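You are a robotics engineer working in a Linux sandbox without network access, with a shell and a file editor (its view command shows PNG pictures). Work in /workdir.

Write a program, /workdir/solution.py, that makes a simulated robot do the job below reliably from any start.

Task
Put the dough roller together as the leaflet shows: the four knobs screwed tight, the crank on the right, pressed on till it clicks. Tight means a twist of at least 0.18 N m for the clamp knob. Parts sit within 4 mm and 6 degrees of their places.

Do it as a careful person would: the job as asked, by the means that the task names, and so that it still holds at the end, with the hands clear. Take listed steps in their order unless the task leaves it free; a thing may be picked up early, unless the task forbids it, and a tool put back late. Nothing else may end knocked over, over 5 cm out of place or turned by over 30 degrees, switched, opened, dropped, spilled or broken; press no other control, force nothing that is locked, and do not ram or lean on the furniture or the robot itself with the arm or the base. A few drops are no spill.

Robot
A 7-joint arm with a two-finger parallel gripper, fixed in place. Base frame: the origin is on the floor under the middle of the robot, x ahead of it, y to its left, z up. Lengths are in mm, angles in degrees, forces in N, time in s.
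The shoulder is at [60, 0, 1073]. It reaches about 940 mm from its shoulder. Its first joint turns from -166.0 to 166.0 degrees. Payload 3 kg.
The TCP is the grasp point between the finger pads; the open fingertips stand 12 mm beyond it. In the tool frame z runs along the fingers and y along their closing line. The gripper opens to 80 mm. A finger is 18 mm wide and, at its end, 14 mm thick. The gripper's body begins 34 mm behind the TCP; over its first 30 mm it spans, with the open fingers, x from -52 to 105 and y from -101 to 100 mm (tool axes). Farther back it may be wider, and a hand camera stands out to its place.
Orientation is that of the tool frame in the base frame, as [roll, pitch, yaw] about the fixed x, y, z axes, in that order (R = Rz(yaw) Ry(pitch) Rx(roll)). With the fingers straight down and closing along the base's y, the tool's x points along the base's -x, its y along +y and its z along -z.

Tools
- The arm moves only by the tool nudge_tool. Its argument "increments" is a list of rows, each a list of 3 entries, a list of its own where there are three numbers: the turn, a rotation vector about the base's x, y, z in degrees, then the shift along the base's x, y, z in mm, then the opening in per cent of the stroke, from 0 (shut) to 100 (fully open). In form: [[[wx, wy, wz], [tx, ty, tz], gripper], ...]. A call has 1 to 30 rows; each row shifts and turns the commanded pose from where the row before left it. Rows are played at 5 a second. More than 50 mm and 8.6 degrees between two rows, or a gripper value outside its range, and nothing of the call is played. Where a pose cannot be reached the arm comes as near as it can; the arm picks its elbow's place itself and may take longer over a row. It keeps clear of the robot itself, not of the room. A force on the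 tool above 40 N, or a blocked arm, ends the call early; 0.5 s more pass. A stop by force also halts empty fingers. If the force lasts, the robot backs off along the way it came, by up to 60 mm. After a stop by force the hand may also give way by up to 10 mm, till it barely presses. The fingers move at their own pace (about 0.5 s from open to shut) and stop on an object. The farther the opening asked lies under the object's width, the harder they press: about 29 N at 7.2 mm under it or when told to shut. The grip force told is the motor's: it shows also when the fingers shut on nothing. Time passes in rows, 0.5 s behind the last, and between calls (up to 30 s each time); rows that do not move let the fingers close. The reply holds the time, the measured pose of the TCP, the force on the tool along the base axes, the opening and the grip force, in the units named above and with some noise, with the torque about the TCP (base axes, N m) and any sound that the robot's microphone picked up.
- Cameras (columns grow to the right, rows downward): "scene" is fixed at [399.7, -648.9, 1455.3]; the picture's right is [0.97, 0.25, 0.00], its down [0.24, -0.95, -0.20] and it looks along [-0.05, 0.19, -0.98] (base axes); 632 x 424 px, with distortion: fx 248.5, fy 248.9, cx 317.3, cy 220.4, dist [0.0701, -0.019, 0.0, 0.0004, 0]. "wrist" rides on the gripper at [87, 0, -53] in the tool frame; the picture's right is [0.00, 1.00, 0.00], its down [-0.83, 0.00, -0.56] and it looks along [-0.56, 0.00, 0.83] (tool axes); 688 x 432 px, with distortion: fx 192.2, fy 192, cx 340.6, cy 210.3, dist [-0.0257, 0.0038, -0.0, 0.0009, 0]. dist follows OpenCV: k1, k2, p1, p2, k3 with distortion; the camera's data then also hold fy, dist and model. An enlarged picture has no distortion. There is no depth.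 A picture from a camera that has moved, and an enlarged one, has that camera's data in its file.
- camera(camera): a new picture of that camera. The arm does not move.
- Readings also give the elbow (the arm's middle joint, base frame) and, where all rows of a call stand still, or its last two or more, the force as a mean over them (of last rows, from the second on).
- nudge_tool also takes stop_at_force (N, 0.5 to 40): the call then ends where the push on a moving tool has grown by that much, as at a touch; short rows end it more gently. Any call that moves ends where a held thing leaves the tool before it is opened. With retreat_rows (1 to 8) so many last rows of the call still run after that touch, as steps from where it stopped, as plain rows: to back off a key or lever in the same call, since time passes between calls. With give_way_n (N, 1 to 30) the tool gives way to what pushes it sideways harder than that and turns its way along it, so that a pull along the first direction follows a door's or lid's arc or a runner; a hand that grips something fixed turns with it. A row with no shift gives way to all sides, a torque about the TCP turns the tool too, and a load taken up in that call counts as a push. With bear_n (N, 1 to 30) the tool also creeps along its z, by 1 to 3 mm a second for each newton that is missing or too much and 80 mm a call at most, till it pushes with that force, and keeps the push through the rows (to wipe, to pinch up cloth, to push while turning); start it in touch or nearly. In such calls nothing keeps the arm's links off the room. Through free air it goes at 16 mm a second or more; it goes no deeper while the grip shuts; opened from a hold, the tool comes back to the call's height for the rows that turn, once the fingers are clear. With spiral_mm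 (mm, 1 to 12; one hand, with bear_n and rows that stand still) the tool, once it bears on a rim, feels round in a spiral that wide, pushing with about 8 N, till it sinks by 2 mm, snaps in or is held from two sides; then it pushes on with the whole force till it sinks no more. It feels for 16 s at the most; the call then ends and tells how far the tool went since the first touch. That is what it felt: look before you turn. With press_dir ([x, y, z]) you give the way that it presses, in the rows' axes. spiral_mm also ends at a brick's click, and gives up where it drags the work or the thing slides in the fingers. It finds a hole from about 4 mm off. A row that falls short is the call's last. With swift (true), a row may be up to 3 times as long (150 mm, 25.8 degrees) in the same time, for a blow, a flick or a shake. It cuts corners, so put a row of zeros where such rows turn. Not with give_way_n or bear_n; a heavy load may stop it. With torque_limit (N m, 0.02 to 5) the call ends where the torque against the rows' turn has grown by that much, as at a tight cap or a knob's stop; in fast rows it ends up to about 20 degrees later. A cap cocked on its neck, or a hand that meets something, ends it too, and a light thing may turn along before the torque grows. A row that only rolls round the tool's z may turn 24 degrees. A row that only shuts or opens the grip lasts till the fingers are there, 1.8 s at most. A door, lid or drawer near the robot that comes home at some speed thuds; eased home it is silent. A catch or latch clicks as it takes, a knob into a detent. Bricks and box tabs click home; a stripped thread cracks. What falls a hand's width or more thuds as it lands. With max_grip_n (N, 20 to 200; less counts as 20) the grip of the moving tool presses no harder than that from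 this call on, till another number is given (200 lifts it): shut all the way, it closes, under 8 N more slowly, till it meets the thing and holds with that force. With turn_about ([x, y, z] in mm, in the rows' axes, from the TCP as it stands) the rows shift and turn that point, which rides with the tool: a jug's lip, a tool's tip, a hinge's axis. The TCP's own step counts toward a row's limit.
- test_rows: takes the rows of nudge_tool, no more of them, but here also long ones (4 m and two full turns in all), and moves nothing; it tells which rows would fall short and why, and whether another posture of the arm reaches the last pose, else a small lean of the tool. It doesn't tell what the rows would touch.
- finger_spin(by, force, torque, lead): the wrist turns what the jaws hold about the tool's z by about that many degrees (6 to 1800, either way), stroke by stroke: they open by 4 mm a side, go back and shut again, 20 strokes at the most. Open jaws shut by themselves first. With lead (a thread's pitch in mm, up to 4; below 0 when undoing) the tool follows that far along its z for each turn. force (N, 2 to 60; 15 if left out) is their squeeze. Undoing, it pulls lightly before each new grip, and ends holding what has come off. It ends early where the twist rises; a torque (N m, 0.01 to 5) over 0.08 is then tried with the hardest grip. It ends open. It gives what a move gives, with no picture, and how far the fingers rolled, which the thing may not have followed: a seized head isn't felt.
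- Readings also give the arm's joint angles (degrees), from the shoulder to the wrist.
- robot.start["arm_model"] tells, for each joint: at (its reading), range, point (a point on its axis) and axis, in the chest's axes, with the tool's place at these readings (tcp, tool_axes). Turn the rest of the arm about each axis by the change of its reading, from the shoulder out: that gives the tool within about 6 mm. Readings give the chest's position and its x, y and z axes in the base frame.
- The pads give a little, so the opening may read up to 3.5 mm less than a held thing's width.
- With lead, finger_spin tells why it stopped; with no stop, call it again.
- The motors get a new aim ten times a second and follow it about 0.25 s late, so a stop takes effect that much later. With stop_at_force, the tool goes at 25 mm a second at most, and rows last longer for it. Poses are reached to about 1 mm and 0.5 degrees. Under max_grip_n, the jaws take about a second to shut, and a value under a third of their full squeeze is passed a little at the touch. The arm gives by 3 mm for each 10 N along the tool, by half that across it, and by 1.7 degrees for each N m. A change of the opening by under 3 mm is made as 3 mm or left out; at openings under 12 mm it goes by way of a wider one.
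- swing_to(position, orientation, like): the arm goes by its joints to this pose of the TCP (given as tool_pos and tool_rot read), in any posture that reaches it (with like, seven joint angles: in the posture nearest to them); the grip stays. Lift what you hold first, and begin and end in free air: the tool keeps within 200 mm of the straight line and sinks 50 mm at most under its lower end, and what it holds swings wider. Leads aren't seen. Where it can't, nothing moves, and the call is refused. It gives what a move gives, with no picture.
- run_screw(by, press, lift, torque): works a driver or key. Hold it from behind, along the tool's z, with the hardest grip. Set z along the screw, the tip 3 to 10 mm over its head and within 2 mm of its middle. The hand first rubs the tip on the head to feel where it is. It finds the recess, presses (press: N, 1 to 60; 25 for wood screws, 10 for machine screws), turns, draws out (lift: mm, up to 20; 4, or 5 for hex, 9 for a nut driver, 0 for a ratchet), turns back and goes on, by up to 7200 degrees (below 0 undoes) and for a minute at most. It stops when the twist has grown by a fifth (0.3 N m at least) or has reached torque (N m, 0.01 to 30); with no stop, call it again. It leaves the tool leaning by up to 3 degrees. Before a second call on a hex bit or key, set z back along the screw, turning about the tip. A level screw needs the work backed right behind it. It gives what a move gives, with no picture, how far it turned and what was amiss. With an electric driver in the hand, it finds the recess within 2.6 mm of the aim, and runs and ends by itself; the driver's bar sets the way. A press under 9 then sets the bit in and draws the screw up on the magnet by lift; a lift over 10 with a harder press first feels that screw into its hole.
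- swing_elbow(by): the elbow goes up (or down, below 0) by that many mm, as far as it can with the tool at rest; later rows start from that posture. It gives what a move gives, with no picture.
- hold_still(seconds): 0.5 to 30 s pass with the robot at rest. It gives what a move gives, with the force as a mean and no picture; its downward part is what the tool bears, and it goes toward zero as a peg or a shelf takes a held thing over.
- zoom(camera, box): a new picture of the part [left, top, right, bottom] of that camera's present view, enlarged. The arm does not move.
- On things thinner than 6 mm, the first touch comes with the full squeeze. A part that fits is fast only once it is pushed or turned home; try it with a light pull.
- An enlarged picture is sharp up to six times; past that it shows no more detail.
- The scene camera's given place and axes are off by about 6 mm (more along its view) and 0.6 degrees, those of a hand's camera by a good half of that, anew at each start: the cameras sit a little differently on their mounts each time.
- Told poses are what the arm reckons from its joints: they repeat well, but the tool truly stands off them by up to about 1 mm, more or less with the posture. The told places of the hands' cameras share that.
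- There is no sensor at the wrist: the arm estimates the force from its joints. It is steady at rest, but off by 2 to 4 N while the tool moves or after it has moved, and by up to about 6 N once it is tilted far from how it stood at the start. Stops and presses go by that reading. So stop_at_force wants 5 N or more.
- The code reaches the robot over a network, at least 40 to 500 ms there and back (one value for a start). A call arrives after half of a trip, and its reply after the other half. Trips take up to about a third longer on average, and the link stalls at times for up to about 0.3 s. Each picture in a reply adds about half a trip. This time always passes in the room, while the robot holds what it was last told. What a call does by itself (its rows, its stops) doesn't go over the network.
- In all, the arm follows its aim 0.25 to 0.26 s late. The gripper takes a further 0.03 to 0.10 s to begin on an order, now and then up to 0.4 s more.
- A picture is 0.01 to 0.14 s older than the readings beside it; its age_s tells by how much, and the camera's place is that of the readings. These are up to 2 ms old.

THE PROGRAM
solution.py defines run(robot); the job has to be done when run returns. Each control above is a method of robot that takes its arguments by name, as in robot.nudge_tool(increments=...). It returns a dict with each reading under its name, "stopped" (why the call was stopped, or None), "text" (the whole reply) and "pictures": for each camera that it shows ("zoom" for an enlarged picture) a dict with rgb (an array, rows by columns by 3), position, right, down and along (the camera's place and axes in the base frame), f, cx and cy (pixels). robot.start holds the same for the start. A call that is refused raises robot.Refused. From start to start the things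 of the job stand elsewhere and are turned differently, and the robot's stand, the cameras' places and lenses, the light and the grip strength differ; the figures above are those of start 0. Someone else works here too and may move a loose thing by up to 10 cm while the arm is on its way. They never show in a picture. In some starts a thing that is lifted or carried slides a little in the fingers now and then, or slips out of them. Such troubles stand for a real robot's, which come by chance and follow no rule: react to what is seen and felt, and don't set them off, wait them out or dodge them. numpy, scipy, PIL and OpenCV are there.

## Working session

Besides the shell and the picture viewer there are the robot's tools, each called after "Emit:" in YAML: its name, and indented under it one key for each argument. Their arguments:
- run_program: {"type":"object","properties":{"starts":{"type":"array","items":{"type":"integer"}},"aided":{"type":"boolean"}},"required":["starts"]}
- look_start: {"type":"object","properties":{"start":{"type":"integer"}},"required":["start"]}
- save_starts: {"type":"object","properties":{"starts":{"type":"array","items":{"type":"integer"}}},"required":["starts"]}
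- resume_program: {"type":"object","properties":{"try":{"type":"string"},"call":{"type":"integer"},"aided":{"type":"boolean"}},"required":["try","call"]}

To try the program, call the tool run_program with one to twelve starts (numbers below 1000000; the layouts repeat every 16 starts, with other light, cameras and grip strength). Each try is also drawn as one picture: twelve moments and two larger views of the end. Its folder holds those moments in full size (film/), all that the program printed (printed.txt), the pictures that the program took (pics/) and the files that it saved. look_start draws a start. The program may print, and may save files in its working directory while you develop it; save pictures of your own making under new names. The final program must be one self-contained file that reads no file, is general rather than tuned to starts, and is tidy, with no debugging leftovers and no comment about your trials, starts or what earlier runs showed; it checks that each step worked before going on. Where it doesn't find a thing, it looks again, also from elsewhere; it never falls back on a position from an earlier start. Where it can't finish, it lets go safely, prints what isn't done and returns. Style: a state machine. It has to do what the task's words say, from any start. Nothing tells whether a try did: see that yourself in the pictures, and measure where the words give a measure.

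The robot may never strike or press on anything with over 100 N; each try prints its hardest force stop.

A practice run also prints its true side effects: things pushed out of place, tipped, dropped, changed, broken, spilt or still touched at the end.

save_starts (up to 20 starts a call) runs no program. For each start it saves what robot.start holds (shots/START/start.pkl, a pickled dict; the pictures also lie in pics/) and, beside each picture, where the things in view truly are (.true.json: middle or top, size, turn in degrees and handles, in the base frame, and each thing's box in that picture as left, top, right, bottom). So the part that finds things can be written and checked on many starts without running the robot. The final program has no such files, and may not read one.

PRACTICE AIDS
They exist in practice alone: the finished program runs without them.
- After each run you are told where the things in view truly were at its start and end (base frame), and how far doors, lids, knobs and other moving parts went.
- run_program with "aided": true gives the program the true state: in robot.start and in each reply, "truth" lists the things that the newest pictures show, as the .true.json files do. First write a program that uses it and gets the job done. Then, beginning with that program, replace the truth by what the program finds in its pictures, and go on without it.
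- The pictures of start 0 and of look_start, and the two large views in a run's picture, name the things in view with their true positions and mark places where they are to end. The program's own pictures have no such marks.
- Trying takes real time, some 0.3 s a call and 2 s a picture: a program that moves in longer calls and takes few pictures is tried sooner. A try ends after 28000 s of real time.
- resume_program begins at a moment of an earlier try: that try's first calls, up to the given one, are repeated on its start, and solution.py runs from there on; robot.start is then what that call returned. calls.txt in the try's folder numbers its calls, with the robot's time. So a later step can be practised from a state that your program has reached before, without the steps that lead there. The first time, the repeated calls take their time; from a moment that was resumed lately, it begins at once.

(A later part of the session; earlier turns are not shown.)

Emit:
run_program:
  starts: [140,141,142,143]

```text
start 140: the program ran to its end; ended at 1516 s after 596 calls; force stops 1, the hardest at 40 N; side effects: none; picture: runs/067_start140/film.png
truly, at the start (base frame, mm): roller frame middle [383.0, 530.0, 812.0], turned -34.0 degrees; drive roller middle [231.0, 684.0, 768.0], turned -41.0 degrees; plain roller middle [165.0, 730.0, 768.0], turned -41.0 degrees; tall bearing block middle [684.0, 457.0, 761.0], turned 41.0 degrees; top bearing block middle [493.0, 282.0, 758.0], turned -38.0 degrees; tall bearing block middle [675.0, 364.0, 769.0], turned -100.0 degrees; top bearing block middle [602.0, 430.0, 758.0], turned -66.0 degrees; clamp knob middle [583.0, 263.0, 758.0], turned -35.0 degrees; clamp knob middle [651.0, 175.0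, 750.0], turned -7.0 degrees; clamp knob middle [576.0, 326.0, 758.0], turned 83.0 degrees; clamp knob middle [651.0, 252.0, 758.0], turned 43.0 degrees; crank middle [746.0, 281.0, 756.0], turned -117.0 degrees
truly, at the end (base frame, mm): roller frame middle [383.0, 530.0, 812.0], turned -35.0 degrees; drive roller middle [389.0, 526.0, 815.0], turned 55.0 degrees; plain roller middle [383.0, 529.0, 857.0], turned -124.0 degrees; tall bearing block middle [455.0, 480.0, 836.0], turned -35.0 degrees; top bearing block middle [456.0, 480.0, 867.0], turned -35.0 degrees; tall bearing block middle [310.0, 580.0, 836.0], turned -34.0 degrees; top bearing block middle [311.0, 580.0, 867.0], turned 145.0 degrees; clamp knob middle [295.0, 558.0, 887.0], turned 112.0 degrees; clamp knob middle [326.0, 602.0, 887.0], turned 28.0 degrees; clamp knob middle [471.0, 502.0, 887.0], turned -174.0 degrees; clamp knob middle [440.0, 458.0, 887.0], turned 161.0 degrees; crank middle [496.0, 452.0, 788.0], turned -125.0 degrees; leaflet middle [574.0, 888.0, 873.0], turned -44.0 degrees; roller cradle middle [202.0, 711.0, 747.0], turned -41.0 degrees
truly, parts that move: kitchen light switch slides from 0 (shut) to 4 (open) mm: -0 at the start, -0 to -0 on the way, -0 at the end
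Setback: the tall block has slipped out of the fingers
Setback: the top block isn't home
Setback: the fingers didn't close on the top block
Setback: the top block isn't home
The dough roller is assembled.

start 141: the program ran to its end; ended at 1464 s after 580 calls; force stops 1, the hardest at 40 N; side effects: none; picture: runs/067_start141/film.png
truly, at the start (base frame, mm): roller frame middle [22.0, 550.0, 812.0], turned 19.0 degrees; drive roller middle [-218.0, 567.0, 768.0], turned 10.0 degrees; plain roller middle [-295.0, 544.0, 768.0], turned 10.0 degrees; tall bearing block middle [333.0, 589.0, 769.0], turned -116.0 degrees; top bearing block middle [280.0, 500.0, 758.0], turned 0.0 degrees; tall bearing block middle [368.0, 677.0, 769.0], turned 140.0 degrees; top bearing block middle [331.0, 448.0, 758.0], turned 7.0 degrees; clamp knob middle [412.0, 461.0, 758.0], turned 70.0 degrees; clamp knob middle [474.0, 454.0, 751.0], turned 132.0 degrees; clamp knob middle [335.0, 518.0, 758.0], turned -79.0 degrees; clamp knob middle [455.0, 530.0, 758.0], turned 110.0 degrees; crank middle [461.0, 603.0, 755.0], turned -76.0 degrees; parts board middle [360.0, 560.0, 751.0], turned 0.0 degrees
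truly, at the end (base frame, mm): roller frame middle [23.0, 549.0, 812.0], turned 18.0 degrees; drive roller middle [30.0, 551.0, 815.0], turned 108.0 degrees; plain roller middle [24.0, 549.0, 857.0], turned -72.0 degrees; tall bearing block middle [107.0, 577.0, 836.0], turned -162.0 degrees; top bearing block middle [106.0, 577.0, 867.0], turned 18.0 degrees; tall bearing block middle [-60.0, 521.0, 836.0], turned 18.0 degrees; top bearing block middle [-60.0, 521.0, 867.0], turned 18.0 degrees; clamp knob middle [-52.0, 496.0, 887.0], turned -176.0 degrees; clamp knob middle [115.0, 551.0, 887.0], turned 101.0 degrees; clamp knob middle [98.0, 603.0, 887.0], turned -86.0 degrees; clamp knob middle [-69.0, 547.0, 887.0], turned -129.0 degrees; crank middle [153.0, 596.0, 788.0], turned 108.0 degrees; leaflet middle [107.0, 929.0, 873.0], turned -3.0 degrees; roller cradle middle [-257.0, 561.0, 747.0], turned 10.0 degrees
Setback: the top block isn't home
Setback: the top block isn't home
Setback: the knob didn't catch the thread
Setback: the crank has slipped out of the fingers
The dough roller is assembled.

start 142: the program ran to its end; ended at 1367 s after 538 calls; force stops 0; side effects: none; picture: runs/067_start142/film.png
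truly, at the start (base frame, mm): roller frame middle [292.0, 405.0, 812.0], turned -44.0 degrees; drive roller middle [161.0, 588.0, 768.0], turned -64.0 degrees; plain roller middle [118.0, 656.0, 768.0], turned -64.0 degrees; tall bearing block middle [530.0, 276.0, 769.0], turned -45.0 degrees; top bearing block middle [637.0, 303.0, 750.0], turned 71.0 degrees; tall bearing block middle [569.0, 237.0, 769.0], turned -45.0 degrees; top bearing block middle [435.0, 199.0, 758.0], turned 126.0 degrees; clamp knob middle [496.0, 91.0, 758.0], turned -45.0 degrees; clamp knob middle [534.0, 53.0, 758.0], turned -45.0 degrees; clamp knob middle [537.0, 132.0, 758.0], turned -45.0 degrees; clamp knob middle [608.0, 69.0, 750.0], turned 65.0 degrees; crank middle [614.0, 150.0, 759.0], turned -76.0 degrees; roller cradle middle [144.0, 625.0, 747.0], turned -64.0 degrees; parts board middle [544.0, 177.0, 751.0], turned -45.0 degrees; leaflet middle [631.0, 630.0, 873.0], turned -44.0 degrees
truly, at the end (base frame, mm): roller frame middle [292.0, 404.0, 812.0], turned -44.0 degrees; drive roller middle [297.0, 399.0, 815.0], turned 46.0 degrees; plain roller middle [290.0, 405.0, 857.0], turned -134.0 degrees; tall bearing block middle [355.0, 344.0, 836.0], turned -44.0 degrees; top bearing block middle [228.0, 465.0, 867.0], turned 137.0 degrees; tall bearing block middle [229.0, 465.0, 836.0], turned -44.0 degrees; top bearing block middle [355.0, 343.0, 867.0], turned 135.0 degrees; clamp knob middle [210.0, 446.0, 887.0], turned 7.0 degrees; clamp knob middle [374.0, 362.0, 887.0], turned -1.0 degrees; clamp knob middle [248.0, 485.0, 887.0], turned -149.0 degrees; clamp knob middle [336.0, 324.0, 887.0], turned 65.0 degrees; crank middle [393.0, 311.0, 788.0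], turned 46.0 degrees; leaflet middle [631.0, 630.0, 873.0], turned -44.0 degrees; roller cradle middle [144.0, 624.0, 747.0], turned -64.0 degrees
Setback: the top block isn't home
The dough roller is assembled.

start 143: the program ran to its end; ended at 1538 s after 578 calls; force stops 0; side effects: none; picture: runs/067_start143/film.png
truly, at the start (base frame, mm): roller frame middle [362.0, 421.0, 812.0], turned -28.0 degrees; drive roller middle [202.0, 636.0, 768.0], turned -44.0 degrees; plain roller middle [138.0, 684.0, 768.0], turned -44.0 degrees; tall bearing block middle [592.0, 334.0, 769.0], turned -70.0 degrees; top bearing block middle [499.0, 265.0, 758.0], turned -124.0 degrees; tall bearing block middle [704.0, 307.0, 748.0], turned -126.0 degrees; top bearing block middle [520.0, 187.0, 758.0], turned -45.0 degrees; clamp knob middle [531.0, 127.0, 758.0], turned -45.0 degrees; clamp knob middle [569.0, 88.0, 758.0], turned -45.0 degrees; clamp knob middle [572.0, 168.0, 758.0], turned -45.0 degrees; clamp knob middle [626.0, 145.0, 758.0], turned 12.0 degrees; crank middle [747.0, 205.0, 752.0], turned 88.0 degrees; roller cradle middle [173.0, 664.0, 747.0], turned -44.0 degrees
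truly, at the end (base frame, mm): roller frame middle [362.0, 420.0, 812.0], turned -28.0 degrees; drive roller middle [368.0, 417.0, 815.0], turned 62.0 degrees; plain roller middle [361.0, 421.0, 857.0], turned 62.0 degrees; tall bearing block middle [439.0, 378.0, 836.0], turned -28.0 degrees; top bearing block middle [439.0, 378.0, 867.0], turned -28.0 degrees; tall bearing block middle [284.0, 462.0, 836.0], turned -28.0 degrees; top bearing block middle [284.0, 462.0, 867.0], turned -29.0 degrees; clamp knob middle [426.0, 355.0, 887.0], turned -172.0 degrees; clamp knob middle [271.0, 439.0, 887.0], turned 94.0 degrees; clamp knob middle [297.0, 486.0, 887.0], turned 143.0 degrees; clamp knob middle [452.0, 402.0, 887.0], turned -75.0 degrees; crank middle [484.0, 358.0, 788.0], turned 62.0 degrees; leaflet middle [621.0, 721.0, 873.0], turned -34.0 degrees; roller cradle middle [173.0, 664.0, 747.0], turned -44.0 degrees
Setback: the crank has slipped out of the fingers
The dough roller is assembled.
```

View /workdir/runs/066_start129/film.png

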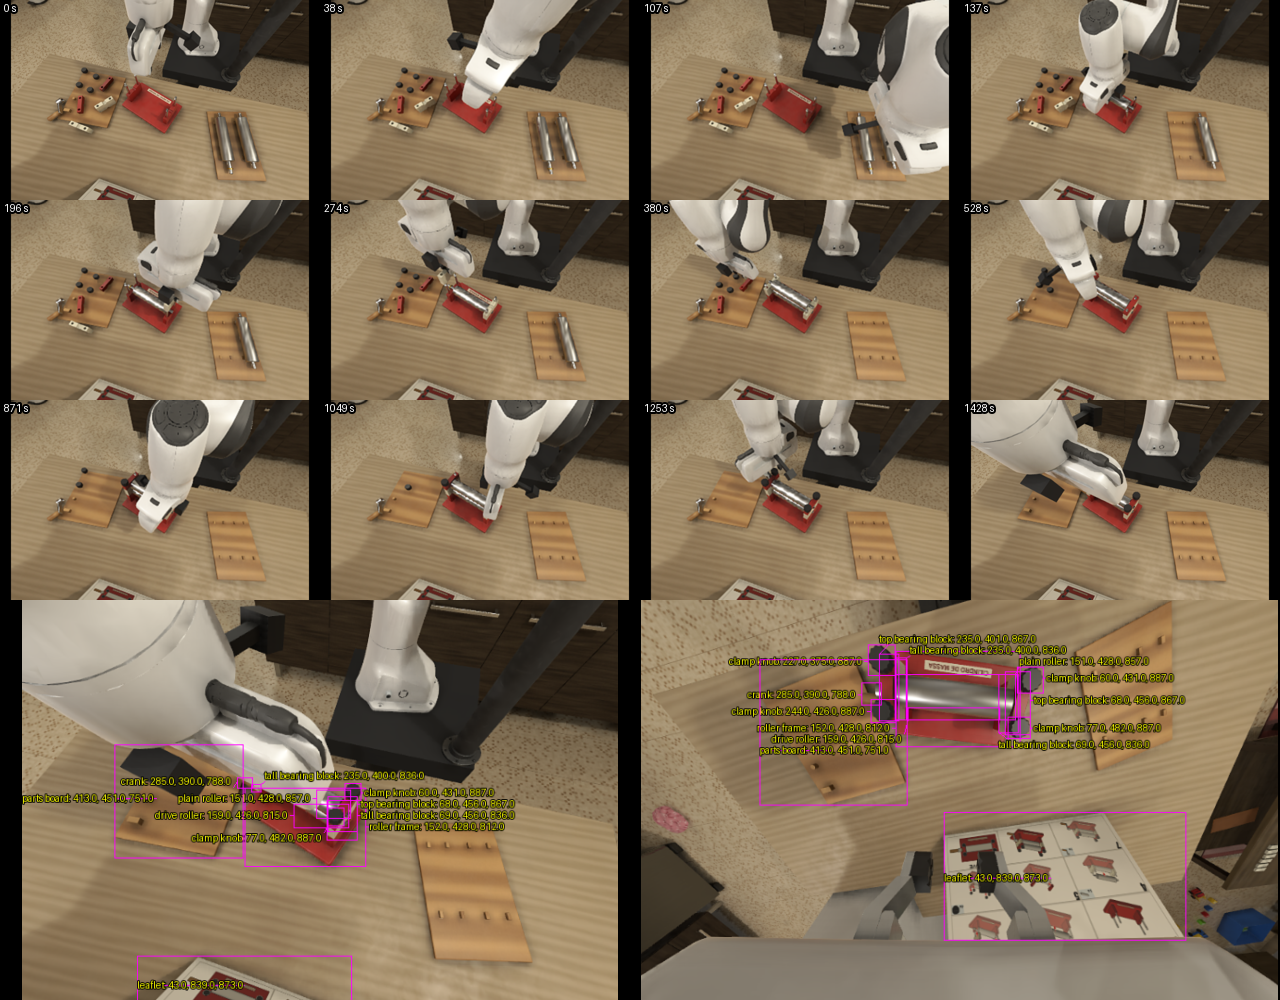

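```bash
cd /workdir; md5sum solution.py runs/066_*/solution.py runs/067_*/solution.py | cut -c1-32 | uniq -c; python3 - <<'E'
import numpy as np
# start: two tall blocks (crank side last), crank
D={128:((367,-391),(512,-490),(556,-515)),129:((69,456),(235,400),(285,390)),130:((380,493),(498,361),(534,327)),131:((595,-51),(523,109),(501,154)),
132:((302,420),(416,287),(453,253)),133:((629,57),(609,-118),(606,-168)),134:((541,-356),(376,-420),(330,-439)),135:((464,-498),(574,-360),(602,-320)),
136:((212,559),(42,606),(-6,619)),137:((264,-462),(431,-405),(482,-400)),138:((290,534),(402,398),(434,359)),139:((160,520),(325,578),(372,598)),
140:((310,580),(455,480),(496,452)),141:((-60,521),(107,577),(153,596)),142:((229,465),(355,344),(393,311)),143:((284,462),(439,378),(484,358))}
print({k:round(float((c-(a+b)/2)@(b-a)/np.linalg.norm(b-a)),1) for k,(a,b,c) in ((k,np.array(v,float)) for k,v in D.items())}, 'seat: 103+70.5/2 =',103+70.5/2)
E
for p in "slipped" "top block isn't home" "didn't catch" "didn't close" "has moved" "crank isn't home" "assembled"; do echo "$p: $(grep -l "$p" runs/06[67]_*/printed.txt | sed 's/.*start//; s/\/.*//' | tr '\n' ' ')"; done
```

```text
     17 de9b79d74a0d4c2d3044d762336bb5a4
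{128: 138.2, 129: 138.2, 130: 137.9, 131: 137.8, 132: 137.5, 133: 138.1, 134: 138.2, 135: 137.0, 136: 137.9, 137: 138.1, 138: 138.5, 139: 138.4, 140: 137.7, 141: 137.7, 142: 137.6, 143: 137.2} seat: 103+70.5/2 = 138.25
slipped: 139 140 141 143 
top block isn't home: 137 138 139 140 141 142 
didn't catch: 137 141 
didn't close: 131 140 
has moved: 129 137 
crank isn't home: 129 
assembled: 128 129 130 131 132 133 134 135 136 137 138 139 140 141 142 143 
```

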